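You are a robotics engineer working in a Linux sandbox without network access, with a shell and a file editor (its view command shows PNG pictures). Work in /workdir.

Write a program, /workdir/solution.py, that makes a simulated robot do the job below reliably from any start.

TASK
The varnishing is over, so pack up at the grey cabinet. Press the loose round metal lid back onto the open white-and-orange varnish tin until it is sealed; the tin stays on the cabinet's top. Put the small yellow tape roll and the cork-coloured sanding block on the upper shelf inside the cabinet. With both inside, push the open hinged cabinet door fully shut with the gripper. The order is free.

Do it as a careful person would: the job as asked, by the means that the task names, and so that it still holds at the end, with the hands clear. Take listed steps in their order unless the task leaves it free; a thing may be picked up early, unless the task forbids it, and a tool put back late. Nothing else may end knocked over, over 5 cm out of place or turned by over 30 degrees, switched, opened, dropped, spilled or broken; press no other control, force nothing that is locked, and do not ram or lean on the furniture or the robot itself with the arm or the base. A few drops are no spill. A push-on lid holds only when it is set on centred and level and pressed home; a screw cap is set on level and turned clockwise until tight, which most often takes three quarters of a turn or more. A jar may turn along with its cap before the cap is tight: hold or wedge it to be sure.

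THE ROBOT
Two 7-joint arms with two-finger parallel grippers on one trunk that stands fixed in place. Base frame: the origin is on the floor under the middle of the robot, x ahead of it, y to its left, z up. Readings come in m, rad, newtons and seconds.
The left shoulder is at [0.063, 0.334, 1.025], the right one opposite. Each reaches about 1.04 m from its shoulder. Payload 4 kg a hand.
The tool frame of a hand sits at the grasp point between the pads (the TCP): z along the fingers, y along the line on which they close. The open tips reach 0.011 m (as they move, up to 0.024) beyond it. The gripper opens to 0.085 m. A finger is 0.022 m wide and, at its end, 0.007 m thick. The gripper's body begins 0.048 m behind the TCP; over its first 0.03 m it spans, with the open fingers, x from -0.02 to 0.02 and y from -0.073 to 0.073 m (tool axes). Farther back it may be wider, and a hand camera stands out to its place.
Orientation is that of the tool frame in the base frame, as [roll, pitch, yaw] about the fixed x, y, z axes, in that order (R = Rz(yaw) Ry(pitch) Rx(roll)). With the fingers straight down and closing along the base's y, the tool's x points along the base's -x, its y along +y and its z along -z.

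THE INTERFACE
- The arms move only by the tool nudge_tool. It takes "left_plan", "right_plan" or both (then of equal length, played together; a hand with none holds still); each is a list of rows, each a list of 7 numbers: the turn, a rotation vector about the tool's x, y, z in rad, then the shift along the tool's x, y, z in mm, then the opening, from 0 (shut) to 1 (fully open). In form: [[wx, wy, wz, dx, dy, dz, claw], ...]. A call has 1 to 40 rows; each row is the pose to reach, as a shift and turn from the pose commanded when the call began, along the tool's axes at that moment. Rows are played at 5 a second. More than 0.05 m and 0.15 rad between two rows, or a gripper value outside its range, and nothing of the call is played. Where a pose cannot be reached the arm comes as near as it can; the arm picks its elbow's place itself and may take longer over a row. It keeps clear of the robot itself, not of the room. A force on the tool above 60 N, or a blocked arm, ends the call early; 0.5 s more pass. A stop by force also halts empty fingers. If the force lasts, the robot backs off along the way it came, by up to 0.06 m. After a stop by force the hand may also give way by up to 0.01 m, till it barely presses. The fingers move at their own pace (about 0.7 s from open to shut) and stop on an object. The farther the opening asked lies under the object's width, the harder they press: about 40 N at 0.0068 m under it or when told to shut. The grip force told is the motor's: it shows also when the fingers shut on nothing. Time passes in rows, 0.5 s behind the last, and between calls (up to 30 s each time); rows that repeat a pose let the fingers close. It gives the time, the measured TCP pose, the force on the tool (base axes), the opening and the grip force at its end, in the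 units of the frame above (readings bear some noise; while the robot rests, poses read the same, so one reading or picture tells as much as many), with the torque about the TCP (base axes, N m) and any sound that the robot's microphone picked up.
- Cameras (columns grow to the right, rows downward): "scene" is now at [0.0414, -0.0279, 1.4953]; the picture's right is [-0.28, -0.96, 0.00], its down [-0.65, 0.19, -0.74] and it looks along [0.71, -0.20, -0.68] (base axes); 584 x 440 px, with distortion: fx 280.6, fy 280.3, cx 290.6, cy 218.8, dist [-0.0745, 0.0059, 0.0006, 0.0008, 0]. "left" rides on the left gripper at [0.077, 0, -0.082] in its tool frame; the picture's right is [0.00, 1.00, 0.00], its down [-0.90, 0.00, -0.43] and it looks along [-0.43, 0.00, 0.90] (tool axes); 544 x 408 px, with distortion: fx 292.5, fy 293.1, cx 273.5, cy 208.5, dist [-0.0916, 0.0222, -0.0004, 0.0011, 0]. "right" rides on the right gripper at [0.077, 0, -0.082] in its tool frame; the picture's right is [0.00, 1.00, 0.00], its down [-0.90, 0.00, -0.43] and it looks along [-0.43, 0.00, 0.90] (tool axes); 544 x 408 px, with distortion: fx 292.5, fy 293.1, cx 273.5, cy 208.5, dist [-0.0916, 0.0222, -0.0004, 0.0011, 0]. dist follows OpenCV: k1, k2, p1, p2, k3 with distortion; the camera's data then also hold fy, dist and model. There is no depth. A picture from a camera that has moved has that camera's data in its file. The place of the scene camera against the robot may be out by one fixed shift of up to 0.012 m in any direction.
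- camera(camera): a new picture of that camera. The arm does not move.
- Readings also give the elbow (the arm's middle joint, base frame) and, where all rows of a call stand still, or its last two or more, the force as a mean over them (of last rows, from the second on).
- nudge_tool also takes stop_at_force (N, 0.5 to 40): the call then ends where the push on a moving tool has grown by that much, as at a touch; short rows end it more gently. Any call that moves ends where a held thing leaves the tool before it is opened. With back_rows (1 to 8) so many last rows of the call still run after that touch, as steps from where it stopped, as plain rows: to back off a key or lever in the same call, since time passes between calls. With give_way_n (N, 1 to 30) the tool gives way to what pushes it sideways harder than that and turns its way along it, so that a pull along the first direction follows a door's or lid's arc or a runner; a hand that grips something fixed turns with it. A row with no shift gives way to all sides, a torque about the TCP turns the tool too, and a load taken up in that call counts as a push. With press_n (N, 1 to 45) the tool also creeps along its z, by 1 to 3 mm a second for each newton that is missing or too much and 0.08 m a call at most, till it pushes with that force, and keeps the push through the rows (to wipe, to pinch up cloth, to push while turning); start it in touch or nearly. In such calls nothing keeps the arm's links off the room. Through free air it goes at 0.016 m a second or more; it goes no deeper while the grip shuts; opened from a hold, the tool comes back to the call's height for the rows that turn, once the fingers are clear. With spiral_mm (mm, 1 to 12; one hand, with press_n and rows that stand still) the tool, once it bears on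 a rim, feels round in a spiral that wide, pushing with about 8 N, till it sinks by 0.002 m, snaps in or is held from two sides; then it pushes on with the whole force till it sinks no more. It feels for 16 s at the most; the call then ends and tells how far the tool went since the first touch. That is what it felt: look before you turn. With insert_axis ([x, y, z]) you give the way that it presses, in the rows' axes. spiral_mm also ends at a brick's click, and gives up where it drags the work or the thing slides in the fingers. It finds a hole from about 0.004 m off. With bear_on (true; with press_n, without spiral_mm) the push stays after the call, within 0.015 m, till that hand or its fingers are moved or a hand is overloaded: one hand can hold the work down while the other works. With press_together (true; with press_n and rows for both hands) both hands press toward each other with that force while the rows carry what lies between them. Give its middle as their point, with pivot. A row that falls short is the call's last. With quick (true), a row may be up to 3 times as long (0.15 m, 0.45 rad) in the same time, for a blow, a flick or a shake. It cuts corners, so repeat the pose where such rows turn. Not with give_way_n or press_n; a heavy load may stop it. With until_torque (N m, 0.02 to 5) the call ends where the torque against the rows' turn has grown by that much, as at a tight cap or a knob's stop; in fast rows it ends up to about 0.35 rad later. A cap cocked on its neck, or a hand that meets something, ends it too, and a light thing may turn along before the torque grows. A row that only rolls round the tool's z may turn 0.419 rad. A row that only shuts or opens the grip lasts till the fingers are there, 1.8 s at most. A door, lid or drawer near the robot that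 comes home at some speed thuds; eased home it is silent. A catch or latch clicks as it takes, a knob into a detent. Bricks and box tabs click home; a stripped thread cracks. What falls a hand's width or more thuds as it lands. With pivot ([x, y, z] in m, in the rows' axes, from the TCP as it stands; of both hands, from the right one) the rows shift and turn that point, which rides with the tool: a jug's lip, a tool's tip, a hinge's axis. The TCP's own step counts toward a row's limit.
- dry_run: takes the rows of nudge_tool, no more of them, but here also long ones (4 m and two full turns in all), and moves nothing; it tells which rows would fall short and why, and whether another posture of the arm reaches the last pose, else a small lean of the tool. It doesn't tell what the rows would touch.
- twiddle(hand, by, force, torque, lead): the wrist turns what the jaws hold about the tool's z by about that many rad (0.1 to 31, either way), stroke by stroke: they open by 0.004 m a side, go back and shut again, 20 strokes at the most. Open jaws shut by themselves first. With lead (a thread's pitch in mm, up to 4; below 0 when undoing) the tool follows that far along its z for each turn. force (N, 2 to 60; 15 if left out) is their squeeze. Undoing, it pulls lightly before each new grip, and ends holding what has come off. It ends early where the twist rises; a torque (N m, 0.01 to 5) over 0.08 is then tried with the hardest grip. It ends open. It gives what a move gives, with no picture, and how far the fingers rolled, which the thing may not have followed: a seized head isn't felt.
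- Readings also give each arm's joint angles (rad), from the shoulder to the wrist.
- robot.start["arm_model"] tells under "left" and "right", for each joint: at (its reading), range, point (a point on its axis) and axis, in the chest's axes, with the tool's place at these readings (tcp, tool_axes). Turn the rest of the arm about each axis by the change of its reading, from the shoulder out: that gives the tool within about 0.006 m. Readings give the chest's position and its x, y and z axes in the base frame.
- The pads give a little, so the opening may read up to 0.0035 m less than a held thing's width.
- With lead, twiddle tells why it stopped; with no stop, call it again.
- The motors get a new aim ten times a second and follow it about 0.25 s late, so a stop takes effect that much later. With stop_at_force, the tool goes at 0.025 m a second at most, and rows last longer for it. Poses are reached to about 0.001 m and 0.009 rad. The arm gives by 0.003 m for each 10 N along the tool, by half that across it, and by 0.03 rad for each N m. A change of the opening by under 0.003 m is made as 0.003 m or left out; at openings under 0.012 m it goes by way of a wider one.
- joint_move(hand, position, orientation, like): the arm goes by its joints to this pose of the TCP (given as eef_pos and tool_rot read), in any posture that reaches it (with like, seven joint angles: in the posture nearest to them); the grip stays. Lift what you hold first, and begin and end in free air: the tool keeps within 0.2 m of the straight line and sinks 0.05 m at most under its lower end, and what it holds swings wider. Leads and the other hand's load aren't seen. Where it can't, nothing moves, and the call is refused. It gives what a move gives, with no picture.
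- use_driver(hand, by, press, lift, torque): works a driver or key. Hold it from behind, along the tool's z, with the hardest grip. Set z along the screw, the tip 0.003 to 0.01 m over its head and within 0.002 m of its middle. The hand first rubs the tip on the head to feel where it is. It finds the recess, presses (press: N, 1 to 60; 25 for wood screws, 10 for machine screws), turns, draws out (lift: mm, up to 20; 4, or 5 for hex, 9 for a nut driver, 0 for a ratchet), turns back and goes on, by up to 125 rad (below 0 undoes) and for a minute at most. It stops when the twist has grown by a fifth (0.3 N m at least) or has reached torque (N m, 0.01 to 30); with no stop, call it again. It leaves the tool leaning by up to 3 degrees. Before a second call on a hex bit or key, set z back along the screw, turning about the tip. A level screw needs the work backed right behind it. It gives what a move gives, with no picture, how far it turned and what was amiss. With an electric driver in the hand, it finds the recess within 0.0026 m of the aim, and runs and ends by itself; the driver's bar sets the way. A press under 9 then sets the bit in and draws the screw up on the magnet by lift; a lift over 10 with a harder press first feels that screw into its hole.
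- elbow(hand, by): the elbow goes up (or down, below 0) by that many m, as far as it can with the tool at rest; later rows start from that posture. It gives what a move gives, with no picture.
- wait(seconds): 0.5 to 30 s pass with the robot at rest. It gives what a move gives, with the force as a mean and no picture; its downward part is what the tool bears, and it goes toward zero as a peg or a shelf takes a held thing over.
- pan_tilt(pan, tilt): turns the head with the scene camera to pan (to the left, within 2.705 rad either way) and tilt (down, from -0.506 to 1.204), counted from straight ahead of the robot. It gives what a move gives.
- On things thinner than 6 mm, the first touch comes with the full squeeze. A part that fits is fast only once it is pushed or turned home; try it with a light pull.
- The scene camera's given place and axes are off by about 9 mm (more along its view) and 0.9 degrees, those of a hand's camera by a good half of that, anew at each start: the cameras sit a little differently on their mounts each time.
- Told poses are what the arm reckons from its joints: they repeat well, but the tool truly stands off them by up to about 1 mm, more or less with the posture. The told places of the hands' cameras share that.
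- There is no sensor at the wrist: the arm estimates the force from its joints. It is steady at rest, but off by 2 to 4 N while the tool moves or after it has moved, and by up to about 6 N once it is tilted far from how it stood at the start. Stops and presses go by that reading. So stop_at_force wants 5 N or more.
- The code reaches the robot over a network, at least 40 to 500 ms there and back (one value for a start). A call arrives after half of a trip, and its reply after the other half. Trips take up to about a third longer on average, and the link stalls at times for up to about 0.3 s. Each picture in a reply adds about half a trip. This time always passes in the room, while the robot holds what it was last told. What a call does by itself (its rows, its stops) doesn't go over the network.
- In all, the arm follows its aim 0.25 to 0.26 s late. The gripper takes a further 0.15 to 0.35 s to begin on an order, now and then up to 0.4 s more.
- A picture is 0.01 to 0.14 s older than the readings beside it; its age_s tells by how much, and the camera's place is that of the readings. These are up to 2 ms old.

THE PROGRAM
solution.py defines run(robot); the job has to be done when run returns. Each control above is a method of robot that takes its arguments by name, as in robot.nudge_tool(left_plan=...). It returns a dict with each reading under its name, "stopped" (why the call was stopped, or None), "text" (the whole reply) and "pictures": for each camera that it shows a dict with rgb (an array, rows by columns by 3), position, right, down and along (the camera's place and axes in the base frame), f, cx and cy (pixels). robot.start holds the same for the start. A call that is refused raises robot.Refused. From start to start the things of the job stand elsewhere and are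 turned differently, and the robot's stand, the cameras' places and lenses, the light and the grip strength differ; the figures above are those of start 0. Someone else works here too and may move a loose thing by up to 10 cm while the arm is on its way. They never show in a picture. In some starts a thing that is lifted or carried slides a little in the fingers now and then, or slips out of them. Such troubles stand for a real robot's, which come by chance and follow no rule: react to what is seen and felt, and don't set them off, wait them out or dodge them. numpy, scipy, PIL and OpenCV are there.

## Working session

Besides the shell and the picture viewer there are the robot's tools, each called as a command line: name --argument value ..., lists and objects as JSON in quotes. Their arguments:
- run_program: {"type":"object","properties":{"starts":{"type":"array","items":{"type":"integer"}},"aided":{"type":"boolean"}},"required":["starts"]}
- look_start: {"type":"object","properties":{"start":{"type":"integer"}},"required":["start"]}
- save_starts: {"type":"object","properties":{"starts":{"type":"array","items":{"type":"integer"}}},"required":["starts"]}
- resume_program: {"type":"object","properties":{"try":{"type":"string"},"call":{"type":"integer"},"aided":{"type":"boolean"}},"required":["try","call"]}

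Start 0 reads:
clock: 0.0
left_eef_pos: [0.3565, 0.1219, 1.1549]
left_tool_rot: [-3.141, 0.0, -3.14]
left_contact_force: [0.0, 0.0, 0.0]
left_torque: [0.0, 0.0, 0.0]
left_gripper_width: 0.0852
left_gripper_force: 0.0
left_joint angles: [0.606, 0.115, -0.003, 1.388, 0.0, 1.639, 2.531]
left_elbow: [0.1032, 0.307, 1.443]
right_eef_pos: [0.4073, -0.2132, 1.1282]
right_tool_rot: [-3.141, 0.0, 3.142]
right_contact_force: [0.0, 0.0, 0.0]
right_torque: [0.0, 0.0, 0.0]
right_gripper_width: 0.0852
right_gripper_force: 0.1
right_joint angles: [-0.552, 0.291, -1.18, 1.436, 0.269, 1.59, 2.532]
right_elbow: [0.153, -0.398, 1.43]
chest position: [-0.0002, 0.0, 1.0248]
chest axes: [[1.0, -0.0002, 0.0], [0.0002, 1.0, 0.0], [0.0, 0.0, 1.0]]
head pan, tilt: [-0.279, 0.745]
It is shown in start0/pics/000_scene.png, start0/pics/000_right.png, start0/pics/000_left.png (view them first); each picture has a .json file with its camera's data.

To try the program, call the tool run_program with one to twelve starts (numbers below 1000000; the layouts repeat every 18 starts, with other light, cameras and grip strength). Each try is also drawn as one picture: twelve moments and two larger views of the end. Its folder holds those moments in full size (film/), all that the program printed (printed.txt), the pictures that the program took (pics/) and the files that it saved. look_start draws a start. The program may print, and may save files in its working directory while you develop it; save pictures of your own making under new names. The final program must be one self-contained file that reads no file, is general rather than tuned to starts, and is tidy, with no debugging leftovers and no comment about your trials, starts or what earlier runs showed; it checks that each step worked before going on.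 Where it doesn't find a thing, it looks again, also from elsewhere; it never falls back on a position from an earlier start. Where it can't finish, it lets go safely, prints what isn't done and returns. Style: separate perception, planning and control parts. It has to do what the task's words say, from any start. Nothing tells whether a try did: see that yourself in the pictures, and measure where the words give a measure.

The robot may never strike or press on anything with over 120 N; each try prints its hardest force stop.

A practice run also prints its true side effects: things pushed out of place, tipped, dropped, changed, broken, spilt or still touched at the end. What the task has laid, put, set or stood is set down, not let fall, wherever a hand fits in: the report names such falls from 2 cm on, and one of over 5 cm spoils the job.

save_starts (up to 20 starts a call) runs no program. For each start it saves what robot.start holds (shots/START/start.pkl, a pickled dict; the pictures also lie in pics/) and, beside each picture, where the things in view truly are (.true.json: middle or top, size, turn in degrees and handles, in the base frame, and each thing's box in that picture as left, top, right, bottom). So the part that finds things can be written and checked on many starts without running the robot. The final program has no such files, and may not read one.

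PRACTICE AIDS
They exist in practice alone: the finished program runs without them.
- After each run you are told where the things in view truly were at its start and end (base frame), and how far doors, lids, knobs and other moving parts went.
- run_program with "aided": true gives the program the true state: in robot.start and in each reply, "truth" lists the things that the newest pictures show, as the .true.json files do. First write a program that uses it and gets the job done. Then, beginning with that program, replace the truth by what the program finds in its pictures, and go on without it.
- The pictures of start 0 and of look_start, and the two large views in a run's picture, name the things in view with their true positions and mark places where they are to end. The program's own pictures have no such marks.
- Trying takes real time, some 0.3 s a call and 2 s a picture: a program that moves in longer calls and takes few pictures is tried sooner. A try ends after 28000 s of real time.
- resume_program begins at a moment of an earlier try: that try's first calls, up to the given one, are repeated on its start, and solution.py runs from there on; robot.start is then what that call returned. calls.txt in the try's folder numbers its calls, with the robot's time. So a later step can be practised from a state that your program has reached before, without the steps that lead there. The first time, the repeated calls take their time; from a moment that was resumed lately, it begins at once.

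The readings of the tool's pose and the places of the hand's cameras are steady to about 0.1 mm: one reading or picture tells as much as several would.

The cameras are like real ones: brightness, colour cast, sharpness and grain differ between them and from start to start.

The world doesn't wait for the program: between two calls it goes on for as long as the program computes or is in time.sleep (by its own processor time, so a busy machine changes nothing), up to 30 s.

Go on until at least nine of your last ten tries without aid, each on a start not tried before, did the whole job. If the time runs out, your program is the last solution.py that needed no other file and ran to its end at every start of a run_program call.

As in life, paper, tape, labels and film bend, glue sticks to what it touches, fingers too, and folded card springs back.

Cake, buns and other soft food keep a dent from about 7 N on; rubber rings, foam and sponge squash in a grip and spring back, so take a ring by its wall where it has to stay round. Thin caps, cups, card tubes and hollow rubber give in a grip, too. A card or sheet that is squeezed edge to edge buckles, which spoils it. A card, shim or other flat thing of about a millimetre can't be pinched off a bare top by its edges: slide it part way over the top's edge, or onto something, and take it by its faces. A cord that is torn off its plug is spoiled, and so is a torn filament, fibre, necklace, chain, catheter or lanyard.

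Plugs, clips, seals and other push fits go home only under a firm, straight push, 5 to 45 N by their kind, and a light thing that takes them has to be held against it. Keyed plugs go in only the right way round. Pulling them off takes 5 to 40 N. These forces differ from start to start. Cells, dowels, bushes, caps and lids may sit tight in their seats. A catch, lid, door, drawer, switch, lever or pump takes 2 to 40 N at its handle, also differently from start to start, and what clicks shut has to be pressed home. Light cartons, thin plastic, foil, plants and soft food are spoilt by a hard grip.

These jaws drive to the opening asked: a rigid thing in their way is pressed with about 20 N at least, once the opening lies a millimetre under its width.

```bash
cd /workdir; ls -laR . | head -50; for f in start0/pics/*.json; do echo $f; cat $f; echo; done; nproc; free -g; python3 -c "import numpy, scipy, cv2, PIL; print(numpy.__version__, scipy.__version__, cv2.__version__, PIL.__version__)"; pip list 2>/dev/null
```

```text
.:
total 16
drwxr-xr-x  4 agent agent 4096 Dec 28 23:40 .
drwxr-xr-x 22 root  root  4096 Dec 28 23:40 ..
drwxr-xr-x  2 agent agent 4096 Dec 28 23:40 pics
drwxr-xr-x  3 agent agent 4096 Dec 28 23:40 start0

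./pics:
total 8
drwxr-xr-x 2 agent agent 4096 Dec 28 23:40 .
drwxr-xr-x 4 agent agent 4096 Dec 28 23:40 ..

./start0:
total 12
drwxr-xr-x 3 agent agent 4096 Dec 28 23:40 .
drwxr-xr-x 4 agent agent 4096 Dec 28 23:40 ..
drwxr-xr-x 2 agent agent 4096 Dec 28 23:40 pics

./start0/pics:
total 948
drwxr-xr-x 2 agent agent   4096 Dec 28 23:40 .
drwxr-xr-x 3 agent agent   4096 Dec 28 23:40 ..
-rw-r--r-- 1 agent agent    276 Jan  1  1970 000_left.json
-rw-r--r-- 1 agent agent 313923 Jan  1  1970 000_left.png
-rw-r--r-- 1 agent agent    276 Jan  1  1970 000_right.json
-rw-r--r-- 1 agent agent 263432 Jan  1  1970 000_right.png
-rw-r--r-- 1 agent agent    278 Jan  1  1970 000_scene.json
-rw-r--r-- 1 agent agent 368421 Jan  1  1970 000_scene.png
start0/pics/000_left.json
{"position": [0.2797, 0.1209, 1.2362], "right": [-0.0003, 1.0, -0.0013], "down": [0.9024, 0.0008, 0.4308], "along": [0.4308, -0.0011, -0.9024], "f": 292.5, "cx": 273.5, "cy": 208.5, "fy": 293.1, "dist": [-0.0916, 0.0222, -0.0004, 0.0011, 0], "model": "radial", "age_s": 0.023}
start0/pics/000_right.json
{"position": [0.3304, -0.214, 1.2102], "right": [0.0014, 1.0, -0.0007], "down": [0.9024, -0.0009, 0.4308], "along": [0.4308, -0.0012, -0.9024], "f": 292.5, "cx": 273.5, "cy": 208.5, "fy": 293.1, "dist": [-0.0916, 0.0222, -0.0004, 0.0011, 0], "model": "radial", "age_s": 0.029}
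start0/pics/000_scene.json
{"position": [0.0414, -0.0279, 1.4953], "right": [-0.2754, -0.9613, 0.0], "down": [-0.6517, 0.1867, -0.7351], "along": [0.7067, -0.2025, -0.6779], "f": 280.6, "cx": 290.6, "cy": 218.8, "fy": 280.3, "dist": [-0.0745, 0.0059, 0.0006, 0.0008, 0], "model": "radial", "age_s": 0.017}
2
               total        used        free      shared  buff/cache   available
Mem:               3           0           3           0           0           3
Swap:              0           0           0
2.3.5 1.16.1 4.12.0 12.3.0
```

View /workdir/start0/pics/000_scene.png

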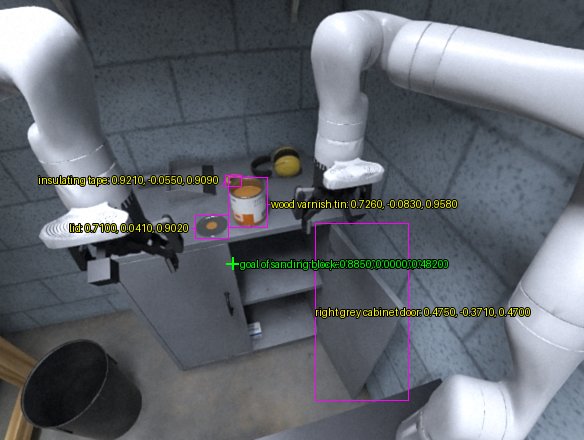

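View /workdir/start0/pics/000_right.png

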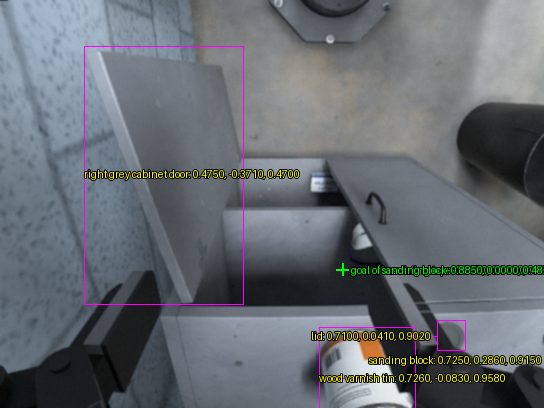

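View /workdir/start0/pics/000_left.png

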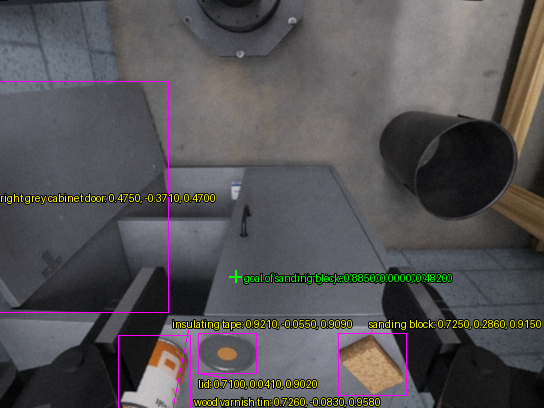

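save_starts --starts '[0,1,2,3,4,5,6,7,8,9,10,11,12,13,14,15,16,17]'

```text
shots/0: start.pkl, pics/000_scene.true.json, pics/000_right.true.json, pics/000_left.true.json
shots/1: start.pkl, pics/000_scene.true.json, pics/000_right.true.json, pics/000_left.true.json
shots/2: start.pkl, pics/000_scene.true.json, pics/000_right.true.json, pics/000_left.true.json
shots/3: start.pkl, pics/000_scene.true.json, pics/000_right.true.json, pics/000_left.true.json
shots/4: start.pkl, pics/000_scene.true.json, pics/000_right.true.json, pics/000_left.true.json
shots/5: start.pkl, pics/000_scene.true.json, pics/000_right.true.json, pics/000_left.true.json
shots/6: start.pkl, pics/000_scene.true.json, pics/000_right.true.json, pics/000_left.true.json
shots/7: start.pkl, pics/000_scene.true.json, pics/000_right.true.json, pics/000_left.true.json
shots/8: start.pkl, pics/000_scene.true.json, pics/000_right.true.json, pics/000_left.true.json
shots/9: start.pkl, pics/000_scene.true.json, pics/000_right.true.json, pics/000_left.true.json
shots/10: start.pkl, pics/000_scene.true.json, pics/000_right.true.json, pics/000_left.true.json
shots/11: start.pkl, pics/000_scene.true.json, pics/000_right.true.json, pics/000_left.true.json
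shots/12: start.pkl, pics/000_scene.true.json, pics/000_right.true.json, pics/000_left.true.json
shots/13: start.pkl, pics/000_scene.true.json, pics/000_right.true.json, pics/000_left.true.json
shots/14: start.pkl, pics/000_scene.true.json, pics/000_right.true.json, pics/000_left.true.json
shots/15: start.pkl, pics/000_scene.true.json, pics/000_right.true.json, pics/000_left.true.json
shots/16: start.pkl, pics/000_scene.true.json, pics/000_right.true.json, pics/000_left.true.json
shots/17: start.pkl, pics/000_scene.true.json, pics/000_right.true.json, pics/000_left.true.json
```

```bash
cd /workdir; ls -R shots/0; cat shots/0/pics/000_scene.true.json; echo; cat shots/0/pics/000_left.true.json; echo; python3 -c "
import pickle
d=pickle.load(open('shots/0/start.pkl','rb'))
for k,v in d.items():
    if k=='pictures':
        for c,p in v.items(): print(c,{a:(b if a!='rgb' else b.shape) for a,b in p.items()})
    else: print(k,':',v)
"
```

```text
shots/0:
pics
start.pkl

shots/0/pics:
000_left.json
000_left.png
000_left.true.json
000_right.json
000_right.png
000_right.true.json
000_scene.json
000_scene.png
000_scene.true.json
{"time_s": 0.0, "things": [{"name": "wood varnish tin", "centre": [0.726, -0.083, 0.958], "size": [0.106, 0.106, 0.117], "yaw": -153.0, "tilt": 0, "foot_top_z": [0.9, 1.017], "box": [228, 177, 267, 227]}, {"name": "insulating tape", "centre": [0.921, -0.055, 0.909], "size": [0.062, 0.062, 0.019], "yaw": 48.0, "tilt": 0, "foot_top_z": [0.9, 0.919], "box": [225, 175, 241, 186]}, {"name": "top grey cabinet shelf", "top": [0.885, 0.0, 0.482], "size": [0.69, 0.406], "yaw": -90.0}, {"name": "sanding block", "centre": [0.725, 0.286, 0.915], "size": [0.11, 0.062, 0.03], "yaw": -143.0, "tilt": 0, "foot_top_z": [0.9, 0.93]}, {"name": "right grey cabinet door",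 "centre": [0.475, -0.371, 0.47], "handles": [[0.357, -0.441, 0.558]], "moves": "turns", "axis": [0.0, 0.0, 1.0], "pivot": [0.648, -0.349, 0.47], "now": 100.0, "shut_open": [0.0, 105.0], "box": [315, 223, 408, 400]}, {"name": "lid", "centre": [0.71, 0.041, 0.902], "size": [0.105, 0.105, 0.004], "yaw": -90.0, "tilt": 0, "foot_top_z": [0.9, 0.903], "box": [195, 215, 228, 238]}]}
{"time_s": 0.0, "things": [{"name": "wood varnish tin", "centre": [0.726, -0.083, 0.958], "size": [0.106, 0.106, 0.117], "yaw": -153.0, "tilt": 0, "foot_top_z": [0.9, 1.017], "box": [118, 335, 190, 425]}, {"name": "insulating tape", "centre": [0.921, -0.055, 0.909], "size": [0.062, 0.062, 0.019], "yaw": 48.0, "tilt": 0, "foot_top_z": [0.9, 0.919], "box": [172, 410, 205, 426]}, {"name": "top grey cabinet shelf", "top": [0.885, 0.0, 0.482], "size": [0.69, 0.406], "yaw": -90.0}, {"name": "sanding block", "centre": [0.725, 0.286, 0.915], "size": [0.11, 0.062, 0.03], "yaw": -143.0, "tilt": 0, "foot_top_z": [0.9, 0.93], "box": [338, 333, 406, 395]}, {"name": "right grey cabinet door", "centre": [0.475, -0.371, 0.47], "handles": [[0.357, -0.441, 0.558]], "moves": "turns", "axis": [0.0, 0.0, 1.0], "pivot": [0.648, -0.349, 0.47], "now": 100.0, "shut_open": [0.0, 105.0], "box": [-5, 81, 168, 312]}, {"name": "lid", "centre": [0.71, 0.041, 0.902], "size": [0.105, 0.105, 0.004], "yaw": -90.0, "tilt": 0, "foot_top_z": [0.9, 0.903], "box": [198, 333, 256, 373]}]}
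stopped : None
text : clock: 0.0
left_eef_pos: [0.3565, 0.1219, 1.1549]
left_tool_rot: [-3.141, 0.0, -3.14]
left_contact_force: [0.0, 0.0, 0.0]
left_torque: [0.0, 0.0, 0.0]
left_gripper_width: 0.0852
left_gripper_force: 0.0
left_joint angles: [0.606, 0.115, -0.003, 1.388, 0.0, 1.639, 2.531]
left_elbow: [0.1032, 0.307, 1.443]
right_eef_pos: [0.4073, -0.2132, 1.1282]
right_tool_rot: [-3.141, 0.0, 3.142]
right_contact_force: [0.0, 0.0, 0.0]
right_torque: [0.0, 0.0, 0.0]
right_gripper_width: 0.0852
right_gripper_force: 0.1
right_joint angles: [-0.552, 0.291, -1.18, 1.436, 0.269, 1.59, 2.532]
right_elbow: [0.153, -0.398, 1.43]
chest position: [-0.0002, 0.0, 1.0248]
chest axes: [[1.0, -0.0002, 0.0], [0.0002, 1.0, 0.0], [0.0, 0.0, 1.0]]
head pan, tilt: [-0.279, 0.745]
clock : 0.0
left_eef_pos : [0.3565, 0.1219, 1.1549]
left_tool_rot : [-3.141, 0.0, -3.14]
left_contact_force : [0.0, 0.0, 0.0]
left_torque : [0.0, 0.0, 0.0]
left_gripper_width : 0.0852
left_gripper_force : 0.0
left_joint angles : [0.606, 0.115, -0.003, 1.388, 0.0, 1.639, 2.531]
left_elbow : [0.1032, 0.307, 1.443]
right_eef_pos : [0.4073, -0.2132, 1.1282]
right_tool_rot : [-3.141, 0.0, 3.142]
right_contact_force : [0.0, 0.0, 0.0]
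right_torque : [0.0, 0.0, 0.0]
right_gripper_width : 0.0852
right_gripper_force : 0.1
right_joint angles : [-0.552, 0.291, -1.18, 1.436, 0.269, 1.59, 2.532]
right_elbow : [0.153, -0.398, 1.43]
chest position : [-0.0002, 0.0, 1.0248]
chest axes : [[1.0, -0.0002, 0.0], [0.0002, 1.0, 0.0], [0.0, 0.0, 1.0]]
head pan, tilt : [-0.279, 0.745]
scene {'position': array([ 0.0414, -0.0279,  1.4953]), 'right': array([-0.2754, -0.9613,  0.    ]), 'down': array([-0.6517,  0.1867, -0.7351]), 'along': array([ 0.7067, -0.2025, -0.6779]), 'f': 280.6, 'cx': 290.6, 'cy': 218.8, 'fy': 280.3, 'dist': array([-0.0745,  0.0059,  0.0006,  0.0008,  0.    ]), 'model': 'radial', 'age_s': 0.017, 'rgb': (440, 584, 3)}
right {'position': array([ 0.3304, -0.214 ,  1.2102]), 'right': array([ 1.4e-03,  1.0e+00, -7.0e-04]), 'down': array([ 9.024e-01, -9.000e-04,  4.308e-01]), 'along': array([ 0.4308, -0.0012, -0.9024]), 'f': 292.5, 'cx': 273.5, 'cy': 208.5, 'fy': 293.1, 'dist': array([-0.0916,  0.0222, -0.0004,  0.0011,  0.    ]), 'model': 'radial', 'age_s': 0.029, 'rgb': (408, 544, 3)}
left {'position': array([0.2797, 0.1209, 1.2362]), 'right': array([-3.0e-04,  1.0e+00, -1.3e-03]), 'down': array([9.024e-01, 8.000e-04, 4.308e-01]), 'along': array([ 0.4308, -0.0011, -0.9024]), 'f': 292.5, 'cx': 273.5, 'cy': 208.5, 'fy': 293.1, 'dist': array([-0.0916,  0.0222, -0.0004,  0.0011,  0.    ]), 'model': 'radial', 'age_s': 0.023, 'rgb': (408, 544, 3)}
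arm_model : {'left': {'at': [0.60545, 0.11519, -0.00349, 1.38684, 0.00035, 1.63904, 2.53143], 'range': [[-3.05433, 3.05433], [-2.19911, 2.19911], [-3.05433, 3.05433], [0.03491, 2.53073], [-3.05433, 3.05433], [-2.04204, 2.04204], [-3.05433, 3.05433]], 'point': [[0.06, 0.33, -0.1284], [0.0631, 0.3344, 0.0], [0.0866, 0.3259, 0.209], [0.1028, 0.3069, 0.418], [0.2697, 0.1828, 0.4323], [0.3563, 0.1222, 0.4396], [0.3563, 0.122, 0.2721]], 'axis': [[0.0, 0.0, -1.0], [0.5691, 0.8222, 0.0], [0.0945, -0.0654, 0.9934], [0.572, 0.8203, -0.0004], [0.8183, -0.5706, 0.0688], [0.572, 0.8203, 0.0], [0.0005, -0.0003, -1.0]], 'slides': [False, False, False, False, False, False, False], 'tcp': [0.3564, 0.1219, 0.1301], 'tool_axes': [[-1.0, -0.0013, -0.0005], [-0.0013, 1.0, -0.0003], [0.0005, -0.0003, -1.0]]}, 'right': {'at': [-0.5517, 0.29077, -1.18037, 1.43641, 0.26843, 1.59069, 2.53317], 'range': [[-3.05433, 3.05433], [-2.19911, 2.19911], [-3.05433, 3.05433], [0.03491, 2.53073], [-3.05433, 3.05433], [-2.04204, 2.04204], [-3.05433, 3.05433]], 'point': [[0.06, -0.33, -0.1284], [0.0572, -0.3346, 0.0], [0.1052, -0.3716, 0.2016], [0.153, -0.3982, 0.4048], [0.3205, -0.2741, 0.4107], [0.4074, -0.2135, 0.4128], [0.4073, -0.2133, 0.2454]], 'axis': [[0.0, 0.0, 1.0], [0.5241, 0.8517, 0.0], [-0.2441, 0.1502, -0.958], [-0.5551, 0.7884, 0.2651], [-0.8207, -0.5711, -0.0202], [-0.5712, 0.8208, -0.0001], [-0.0003, -0.0001, 1.0]], 'slides': [False, False, False, False, False, False, False], 'tcp': [0.4074, -0.2133, 0.1033], 'tool_axes': [[-1.0, 0.0005, -0.0003], [0.0005, 1.0, 0.0001], [0.0003, 0.0001, -1.0]]}}
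```

```bash
cd /workdir; cat > tab.py <<'E'
import json,pickle,sys
for s in map(int,sys.argv[1:]):
    th={}
    for c in ['scene','left','right']:
        for t in json.load(open(f'shots/{s}/pics/000_{c}.true.json'))['things']:
            th.setdefault(t['name'],t)
    d=pickle.load(open(f'shots/{s}/start.pkl','rb'))
    print('==',s,d['left_eef_pos'],d['right_eef_pos'],d['head pan, tilt'],d['chest position'])
    for n,t in th.items():
        print('   ',n,{k:v for k,v in t.items() if k not in('name','box','moves','axis','tilt')})
E
python3 tab.py $(seq 0 17)
python3 -c "
from PIL import Image
for k in range(3):
    im=Image.new('RGB',(584*3,440*2))
    for i in range(6):
        im.paste(Image.open(f'shots/{k*6+i}/pics/000_scene.png'),((i%3)*584,(i//3)*440))
    im.save(f'/tmp/m{k}.png')
"
```

```text
== 0 [0.3565, 0.1219, 1.1549] [0.4073, -0.2132, 1.1282] [-0.279, 0.745] [-0.0002, 0.0, 1.0248]
    wood varnish tin {'centre': [0.726, -0.083, 0.958], 'size': [0.106, 0.106, 0.117], 'yaw': -153.0, 'foot_top_z': [0.9, 1.017]}
    insulating tape {'centre': [0.921, -0.055, 0.909], 'size': [0.062, 0.062, 0.019], 'yaw': 48.0, 'foot_top_z': [0.9, 0.919]}
    top grey cabinet shelf {'top': [0.885, 0.0, 0.482], 'size': [0.69, 0.406], 'yaw': -90.0}
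    sanding block {'centre': [0.725, 0.286, 0.915], 'size': [0.11, 0.062, 0.03], 'yaw': -143.0, 'foot_top_z': [0.9, 0.93]}
    right grey cabinet door {'centre': [0.475, -0.371, 0.47], 'handles': [[0.357, -0.441, 0.558]], 'pivot': [0.648, -0.349, 0.47], 'now': 100.0, 'shut_open': [0.0, 105.0]}
    lid {'centre': [0.71, 0.041, 0.902], 'size': [0.105, 0.105, 0.004], 'yaw': -90.0, 'foot_top_z': [0.9, 0.903]}
== 1 [0.3183, 0.2005, 1.207] [0.4239, -0.1781, 1.1278] [0.024, 0.939] [-0.0, 0.0002, 1.0249]
    wood varnish tin {'centre': [0.728, 0.001, 0.958], 'size': [0.106, 0.106, 0.117], 'yaw': 168.0, 'foot_top_z': [0.9, 1.017]}
    insulating tape {'centre': [0.735, 0.229, 0.909], 'size': [0.062, 0.062, 0.019], 'yaw': 58.0, 'foot_top_z': [0.9, 0.919]}
    top grey cabinet shelf {'top': [0.696, 0.202, 0.482], 'size': [0.69, 0.406], 'yaw': -45.0}
    sanding block {'centre': [0.424, 0.323, 0.915], 'size': [0.11, 0.062, 0.03], 'yaw': 88.0, 'foot_top_z': [0.9, 0.93]}
    right grey cabinet door {'centre': [0.669, -0.35, 0.47], 'handles': [[0.635, -0.484, 0.558]], 'pivot': [0.776, -0.213, 0.47], 'now': 100.0, 'shut_open': [0.0, 105.0]}
    lid {'centre': [0.518, 0.132, 0.902], 'size': [0.105, 0.105, 0.004], 'yaw': -45.0, 'foot_top_z': [0.9, 0.903]}
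== 2 [0.402, 0.2229, 1.1736] [0.3635, -0.0975, 1.2048] [0.044, 0.908] [-0.0001, 0.0, 1.0246]
    wood varnish tin {'centre': [0.653, 0.077, 0.958], 'size': [0.106, 0.106, 0.117], 'yaw': 8.0, 'foot_top_z': [0.9, 1.017]}
    insulating tape {'centre': [0.57, 0.219, 0.909], 'size': [0.062, 0.062, 0.019], 'yaw': 132.0, 'foot_top_z': [0.9, 0.919]}
    top grey cabinet shelf {'top': [0.626, 0.272, 0.482], 'size': [0.69, 0.406], 'yaw': -45.0}
    sanding block {'centre': [0.398, 0.34, 0.915], 'size': [0.11, 0.062, 0.03], 'yaw': -43.0, 'foot_top_z': [0.9, 0.93]}
    right grey cabinet door {'centre': [0.598, -0.28, 0.47], 'handles': [[0.564, -0.413, 0.558]], 'pivot': [0.705, -0.142, 0.47], 'now': 100.0, 'shut_open': [0.0, 105.0]}
    lid {'centre': [0.44, 0.211, 0.902], 'size': [0.105, 0.105, 0.004], 'yaw': -45.0, 'foot_top_z': [0.9, 0.903]}
    dustpan {'centre': [0.539, 0.479, 0.932], 'size': [0.291, 0.208, 0.064], 'yaw': -45.0, 'foot_top_z': [0.9, 0.964], 'handles': [[0.473, 0.545, 0.949]]}
== 3 [0.371, -0.0627, 1.1274] [0.392, -0.501, 1.128] [-0.564, 0.904] [-0.0001, -0.0001, 1.0248]
    wood varnish tin {'centre': [0.73, -0.431, 0.958], 'size': [0.106, 0.106, 0.117], 'yaw': -126.0, 'foot_top_z': [0.9, 1.017]}
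    insulating tape {'centre': [0.929, -0.306, 0.909], 'size': [0.062, 0.062, 0.019], 'yaw': 1.0, 'foot_top_z': [0.9, 0.919]}
    top grey cabinet shelf {'top': [0.835, -0.35, 0.482], 'size': [0.69, 0.406], 'yaw': -90.0}
    sanding block {'centre': [0.682, -0.083, 0.915], 'size': [0.11, 0.062, 0.03], 'yaw': -172.0, 'foot_top_z': [0.9, 0.93]}
    right grey cabinet door {'centre': [0.425, -0.721, 0.47], 'handles': [[0.307, -0.791, 0.558]], 'pivot': [0.598, -0.699, 0.47], 'now': 100.0, 'shut_open': [0.0, 105.0]}
    lid {'centre': [0.66, -0.201, 0.902], 'size': [0.105, 0.105, 0.004], 'yaw': -90.0, 'foot_top_z': [0.9, 0.903]}
== 4 [0.3886, 0.2459, 1.1851] [0.4416, -0.1273, 1.1277] [0.117, 0.873] [0.0001, -0.0001, 1.0248]
    wood varnish tin {'centre': [0.66, 0.055, 0.958], 'size': [0.106, 0.106, 0.117], 'yaw': 55.0, 'foot_top_z': [0.9, 1.017]}
    insulating tape {'centre': [0.697, 0.317, 0.909], 'size': [0.062, 0.062, 0.019], 'yaw': -75.0, 'foot_top_z': [0.9, 0.919]}
    top grey cabinet shelf {'top': [0.626, 0.272, 0.482], 'size': [0.69, 0.406], 'yaw': -45.0}
    sanding block {'centre': [0.331, 0.29, 0.915], 'size': [0.11, 0.062, 0.03], 'yaw': 124.0, 'foot_top_z': [0.9, 0.93]}
    right grey cabinet door {'centre': [0.598, -0.28, 0.47], 'handles': [[0.564, -0.413, 0.558]], 'pivot': [0.705, -0.142, 0.47], 'now': 100.0, 'shut_open': [0.0, 105.0]}
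    lid {'centre': [0.45, 0.2, 0.902], 'size': [0.105, 0.105, 0.004], 'yaw': -45.0, 'foot_top_z': [0.9, 0.903]}
    dustpan {'centre': [0.549, 0.469, 0.932], 'size': [0.291, 0.208, 0.064], 'yaw': -45.0, 'foot_top_z': [0.9, 0.964], 'handles': [[0.484, 0.535, 0.949]]}
== 5 [0.3875, 0.2491, 1.1682] [0.4483, -0.1007, 1.1278] [-0.007, 0.967] [0.0, -0.0, 1.0248]
    wood varnish tin {'centre': [0.739, 0.018, 0.958], 'size': [0.106, 0.106, 0.117], 'yaw': 160.0, 'foot_top_z': [0.9, 1.017]}
    insulating tape {'centre': [0.566, 0.194, 0.909], 'size': [0.062, 0.062, 0.019], 'yaw': 39.0, 'foot_top_z': [0.9, 0.919]}
    top grey cabinet shelf {'top': [0.626, 0.272, 0.482], 'size': [0.69, 0.406], 'yaw': -45.0}
    sanding block {'centre': [0.391, 0.383, 0.915], 'size': [0.11, 0.062, 0.03], 'yaw': -34.0, 'foot_top_z': [0.9, 0.93]}
    right grey cabinet door {'centre': [0.598, -0.28, 0.47], 'handles': [[0.564, -0.413, 0.558]], 'pivot': [0.705, -0.142, 0.47], 'now': 100.0, 'shut_open': [0.0, 105.0]}
    lid {'centre': [0.431, 0.22, 0.902], 'size': [0.105, 0.105, 0.004], 'yaw': -45.0, 'foot_top_z': [0.9, 0.903]}
    dustpan {'centre': [0.53, 0.489, 0.932], 'size': [0.291, 0.208, 0.064], 'yaw': -45.0, 'foot_top_z': [0.9, 0.964], 'handles': [[0.464, 0.554, 0.949]]}
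== 6 [0.4138, 0.1997, 1.1275] [0.4216, -0.1834, 1.1282] [-0.138, 0.796] [0.0, -0.0001, 1.0248]
    wood varnish tin {'centre': [0.781, -0.01, 0.958], 'size': [0.106, 0.106, 0.117], 'yaw': -7.0, 'foot_top_z': [0.9, 1.017]}
    insulating tape {'centre': [0.803, 0.153, 0.909], 'size': [0.062, 0.062, 0.019], 'yaw': 176.0, 'foot_top_z': [0.9, 0.919]}
    top grey cabinet shelf {'top': [0.885, 0.0, 0.482], 'size': [0.69, 0.406], 'yaw': -90.0}
    sanding block {'centre': [0.768, 0.325, 0.915], 'size': [0.11, 0.062, 0.03], 'yaw': 34.0, 'foot_top_z': [0.9, 0.93]}
    right grey cabinet door {'centre': [0.475, -0.371, 0.47], 'handles': [[0.357, -0.441, 0.558]], 'pivot': [0.648, -0.349, 0.47], 'now': 100.0, 'shut_open': [0.0, 105.0]}
    lid {'centre': [0.71, 0.129, 0.902], 'size': [0.105, 0.105, 0.004], 'yaw': -90.0, 'foot_top_z': [0.9, 0.903]}
== 7 [0.3716, 0.2709, 1.1638] [0.3659, -0.0876, 1.2037] [-0.129, 1.021] [0.0001, -0.0001, 1.0249]
    wood varnish tin {'centre': [0.655, 0.098, 0.958], 'size': [0.106, 0.106, 0.117], 'yaw': 43.0, 'foot_top_z': [0.9, 1.017]}
    insulating tape {'centre': [0.735, 0.34, 0.909], 'size': [0.062, 0.062, 0.019], 'yaw': 50.0, 'foot_top_z': [0.9, 0.919]}
    top grey cabinet shelf {'top': [0.626, 0.272, 0.482], 'size': [0.69, 0.406], 'yaw': -45.0}
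    sanding block {'centre': [0.402, 0.296, 0.915], 'size': [0.11, 0.062, 0.03], 'yaw': 31.0, 'foot_top_z': [0.9, 0.93]}
    right grey cabinet door {'centre': [0.598, -0.28, 0.47], 'handles': [[0.564, -0.413, 0.558]], 'pivot': [0.705, -0.142, 0.47], 'now': 100.0, 'shut_open': [0.0, 105.0]}
    lid {'centre': [0.463, 0.188, 0.902], 'size': [0.105, 0.105, 0.004], 'yaw': -45.0, 'foot_top_z': [0.9, 0.903]}
    dustpan {'centre': [0.562, 0.456, 0.932], 'size': [0.291, 0.208, 0.064], 'yaw': -45.0, 'foot_top_z': [0.9, 0.964], 'handles': [[0.496, 0.522, 0.949]]}
== 8 [0.3705, 0.272, 1.1929] [0.457, -0.0573, 1.1638] [0.187, 0.939] [-0.0, -0.0, 1.025]
    wood varnish tin {'centre': [0.77, 0.132, 0.958], 'size': [0.106, 0.106, 0.117], 'yaw': -149.0, 'foot_top_z': [0.9, 1.017]}
    insulating tape {'centre': [0.572, 0.228, 0.909], 'size': [0.062, 0.062, 0.019], 'yaw': -43.0, 'foot_top_z': [0.9, 0.919]}
    top grey cabinet shelf {'top': [0.697, 0.343, 0.482], 'size': [0.69, 0.406], 'yaw': -45.0}
    sanding block {'centre': [0.42, 0.474, 0.915], 'size': [0.11, 0.062, 0.03], 'yaw': 10.0, 'foot_top_z': [0.9, 0.93]}
    right grey cabinet door {'centre': [0.668, -0.209, 0.47], 'handles': [[0.635, -0.342, 0.558]], 'pivot': [0.776, -0.071, 0.47], 'now': 100.0, 'shut_open': [0.0, 105.0]}
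    lid {'centre': [0.473, 0.319, 0.902], 'size': [0.105, 0.105, 0.004], 'yaw': -45.0, 'foot_top_z': [0.9, 0.903]}
== 9 [0.3172, 0.2025, 1.2] [0.4377, -0.1417, 1.1279] [0.147, 0.843] [0.0001, 0.0002, 1.0247]
    wood varnish tin {'centre': [0.803, 0.002, 0.958], 'size': [0.106, 0.106, 0.117], 'yaw': -82.0, 'foot_top_z': [0.9, 1.017]}
    insulating tape {'centre': [0.713, 0.095, 0.909], 'size': [0.062, 0.062, 0.019], 'yaw': -165.0, 'foot_top_z': [0.9, 0.919]}
    top grey cabinet shelf {'top': [0.696, 0.343, 0.482], 'size': [0.69, 0.406], 'yaw': -45.0}
    sanding block {'centre': [0.407, 0.474, 0.915], 'size': [0.11, 0.062, 0.03], 'yaw': -49.0, 'foot_top_z': [0.9, 0.93]}
    right grey cabinet door {'centre': [0.668, -0.209, 0.47], 'handles': [[0.635, -0.342, 0.558]], 'pivot': [0.776, -0.071, 0.47], 'now': 100.0, 'shut_open': [0.0, 105.0]}
    lid {'centre': [0.542, 0.251, 0.902], 'size': [0.105, 0.105, 0.004], 'yaw': -45.0, 'foot_top_z': [0.9, 0.903]}
== 10 [0.3558, 0.1215, 1.1543] [0.4068, -0.2154, 1.1289] [-0.065, 0.707] [0.0, -0.0, 1.0249]
    wood varnish tin {'centre': [0.858, -0.091, 0.958], 'size': [0.106, 0.106, 0.117], 'yaw': -96.0, 'foot_top_z': [0.9, 1.017]}
    insulating tape {'centre': [0.907, 0.078, 0.909], 'size': [0.062, 0.062, 0.019], 'yaw': -116.0, 'foot_top_z': [0.9, 0.919]}
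    top grey cabinet shelf {'top': [0.985, 0.0, 0.482], 'size': [0.69, 0.406], 'yaw': -90.0}
    sanding block {'centre': [0.817, 0.278, 0.915], 'size': [0.11, 0.062, 0.03], 'yaw': 150.0, 'foot_top_z': [0.9, 0.93]}
    right grey cabinet door {'centre': [0.575, -0.371, 0.47], 'handles': [[0.457, -0.441, 0.558]], 'pivot': [0.748, -0.349, 0.47], 'now': 100.0, 'shut_open': [0.0, 105.0]}
== 11 [0.3304, 0.1802, 1.2065] [0.4294, -0.1642, 1.1282] [0.051, 0.934] [-0.0001, 0.0001, 1.0248]
    wood varnish tin {'centre': [0.817, -0.021, 0.958], 'size': [0.106, 0.106, 0.117], 'yaw': 43.0, 'foot_top_z': [0.9, 1.017]}
    insulating tape {'centre': [0.779, 0.113, 0.909], 'size': [0.062, 0.062, 0.019], 'yaw': -14.0, 'foot_top_z': [0.9, 0.919]}
    top grey cabinet shelf {'top': [0.767, 0.272, 0.482], 'size': [0.69, 0.406], 'yaw': -45.0}
    sanding block {'centre': [0.412, 0.371, 0.915], 'size': [0.11, 0.062, 0.03], 'yaw': 154.0, 'foot_top_z': [0.9, 0.93]}
    right grey cabinet door {'centre': [0.739, -0.28, 0.47], 'handles': [[0.705, -0.413, 0.558]], 'pivot': [0.846, -0.142, 0.47], 'now': 100.0, 'shut_open': [0.0, 105.0]}
    lid {'centre': [0.588, 0.204, 0.902], 'size': [0.105, 0.105, 0.004], 'yaw': -45.0, 'foot_top_z': [0.9, 0.903]}
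== 12 [0.3758, 0.2652, 1.185] [0.3733, -0.0473, 1.1628] [0.241, 0.874] [-0.0001, -0.0, 1.0247]
    wood varnish tin {'centre': [0.721, 0.067, 0.958], 'size': [0.106, 0.106, 0.117], 'yaw': -125.0, 'foot_top_z': [0.9, 1.017]}
    insulating tape {'centre': [0.675, 0.349, 0.909], 'size': [0.062, 0.062, 0.019], 'yaw': 60.0, 'foot_top_z': [0.9, 0.919]}
    top grey cabinet shelf {'top': [0.626, 0.343, 0.482], 'size': [0.69, 0.406], 'yaw': -45.0}
    sanding block {'centre': [0.337, 0.428, 0.915], 'size': [0.11, 0.062, 0.03], 'yaw': -87.0, 'foot_top_z': [0.9, 0.93]}
    right grey cabinet door {'centre': [0.598, -0.209, 0.47], 'handles': [[0.564, -0.342, 0.558]], 'pivot': [0.705, -0.071, 0.47], 'now': 100.0, 'shut_open': [0.0, 105.0]}
    lid {'centre': [0.456, 0.265, 0.902], 'size': [0.105, 0.105, 0.004], 'yaw': -45.0, 'foot_top_z': [0.9, 0.903]}
    dustpan {'centre': [0.555, 0.534, 0.932], 'size': [0.291, 0.208, 0.064], 'yaw': -45.0, 'foot_top_z': [0.9, 0.964], 'handles': [[0.49, 0.599, 0.949]]}
== 13 [0.3987, 0.2294, 1.1581] [0.4173, -0.1934, 1.1645] [-0.016, 0.922] [0.0001, 0.0, 1.0247]
    wood varnish tin {'centre': [0.728, -0.038, 0.958], 'size': [0.106, 0.106, 0.117], 'yaw': 6.0, 'foot_top_z': [0.9, 1.017]}
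    insulating tape {'centre': [0.772, 0.225, 0.909], 'size': [0.062, 0.062, 0.019], 'yaw': 95.0, 'foot_top_z': [0.9, 0.919]}
    top grey cabinet shelf {'top': [0.626, 0.202, 0.482], 'size': [0.69, 0.406], 'yaw': -45.0}
    sanding block {'centre': [0.316, 0.271, 0.915], 'size': [0.11, 0.062, 0.03], 'yaw': 10.0, 'foot_top_z': [0.9, 0.93]}
    right grey cabinet door {'centre': [0.598, -0.351, 0.47], 'handles': [[0.564, -0.484, 0.558]], 'pivot': [0.705, -0.213, 0.47], 'now': 100.0, 'shut_open': [0.0, 105.0]}
    lid {'centre': [0.514, 0.104, 0.902], 'size': [0.105, 0.105, 0.004], 'yaw': -45.0, 'foot_top_z': [0.9, 0.903]}
    dustpan {'centre': [0.611, 0.371, 0.932], 'size': [0.291, 0.208, 0.064], 'yaw': -45.0, 'foot_top_z': [0.9, 0.964], 'handles': [[0.546, 0.436, 0.949]]}
== 14 [0.3487, 0.1434, 1.1641] [0.3492, -0.1398, 1.1883] [-0.124, 0.895] [0.0001, -0.0, 1.0248]
    wood varnish tin {'centre': [0.684, 0.068, 0.958], 'size': [0.106, 0.106, 0.117], 'yaw': 54.0, 'foot_top_z': [0.9, 1.017]}
    insulating tape {'centre': [0.732, 0.211, 0.909], 'size': [0.062, 0.062, 0.019], 'yaw': 132.0, 'foot_top_z': [0.9, 0.919]}
    sanding block {'centre': [0.395, 0.231, 0.915], 'size': [0.11, 0.062, 0.03], 'yaw': -150.0, 'foot_top_z': [0.9, 0.93]}
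    right grey cabinet door {'centre': [0.668, -0.351, 0.47], 'handles': [[0.635, -0.484, 0.558]], 'pivot': [0.776, -0.213, 0.47], 'now': 100.0, 'shut_open': [0.0, 105.0]}
    lid {'centre': [0.524, 0.127, 0.902], 'size': [0.105, 0.105, 0.004], 'yaw': -45.0, 'foot_top_z': [0.9, 0.903]}
== 15 [0.3114, 0.2113, 1.2328] [0.4439, -0.1198, 1.1282] [0.058, 0.82] [-0.0003, 0.0002, 1.0248]
    wood varnish tin {'centre': [0.926, -0.004, 0.958], 'size': [0.106, 0.106, 0.117], 'yaw': -140.0, 'foot_top_z': [0.9, 1.017]}
    insulating tape {'centre': [0.637, 0.244, 0.909], 'size': [0.062, 0.062, 0.019], 'yaw': 178.0, 'foot_top_z': [0.9, 0.919]}
    sanding block {'centre': [0.499, 0.341, 0.915], 'size': [0.11, 0.062, 0.03], 'yaw': 25.0, 'foot_top_z': [0.9, 0.93]}
    right grey cabinet door {'centre': [0.739, -0.28, 0.47], 'handles': [[0.705, -0.413, 0.558]], 'pivot': [0.846, -0.142, 0.47], 'now': 100.0, 'shut_open': [0.0, 105.0]}
    lid {'centre': [0.664, 0.128, 0.902], 'size': [0.105, 0.105, 0.004], 'yaw': -45.0, 'foot_top_z': [0.9, 0.903]}
== 16 [0.3049, 0.221, 1.227] [0.3497, -0.5248, 1.1284] [0.08, 0.963] [-0.0001, -0.0001, 1.0246]
    wood varnish tin {'centre': [0.759, -0.036, 0.958], 'size': [0.106, 0.106, 0.117], 'yaw': 22.0, 'foot_top_z': [0.9, 1.017]}
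    insulating tape {'centre': [0.71, 0.294, 0.909], 'size': [0.062, 0.062, 0.019], 'yaw': -40.0, 'foot_top_z': [0.9, 0.919]}
    top grey cabinet shelf {'top': [0.626, 0.272, 0.482], 'size': [0.69, 0.406], 'yaw': -45.0}
    sanding block {'centre': [0.381, 0.411, 0.915], 'size': [0.11, 0.062, 0.03], 'yaw': -33.0, 'foot_top_z': [0.9, 0.93]}
    right grey cabinet door {'centre': [0.598, -0.28, 0.47], 'handles': [[0.564, -0.413, 0.558]], 'pivot': [0.705, -0.142, 0.47], 'now': 100.0, 'shut_open': [0.0, 105.0]}
    lid {'centre': [0.462, 0.188, 0.902], 'size': [0.105, 0.105, 0.004], 'yaw': -45.0, 'foot_top_z': [0.9, 0.903]}
== 17 [0.3262, 0.435, 1.1862] [0.3761, 0.0162, 1.1284] [0.375, 0.998] [-0.0, -0.0, 1.0249]
    wood varnish tin {'centre': [0.653, 0.214, 0.958], 'size': [0.106, 0.106, 0.117], 'yaw': -164.0, 'foot_top_z': [0.9, 1.017]}
    insulating tape {'centre': [0.625, 0.505, 0.909], 'size': [0.062, 0.062, 0.019], 'yaw': 173.0, 'foot_top_z': [0.9, 0.919]}
    top grey cabinet shelf {'top': [0.626, 0.414, 0.482], 'size': [0.69, 0.406], 'yaw': -45.0}
    sanding block {'centre': [0.276, 0.495, 0.915], 'size': [0.11, 0.062, 0.03], 'yaw': -39.0, 'foot_top_z': [0.9, 0.93]}
    right grey cabinet door {'centre': [0.598, -0.139, 0.47], 'handles': [[0.564, -0.272, 0.558]], 'pivot': [0.705, -0.001, 0.47], 'now': 100.0, 'shut_open': [0.0, 105.0]}
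    lid {'centre': [0.397, 0.395, 0.902], 'size': [0.105, 0.105, 0.004], 'yaw': -45.0, 'foot_top_z': [0.9, 0.903]}
    dustpan {'centre': [0.496, 0.664, 0.932], 'size': [0.291, 0.208, 0.064], 'yaw': -45.0, 'foot_top_z': [0.9, 0.964], 'handles': [[0.43, 0.729, 0.949]]}
```

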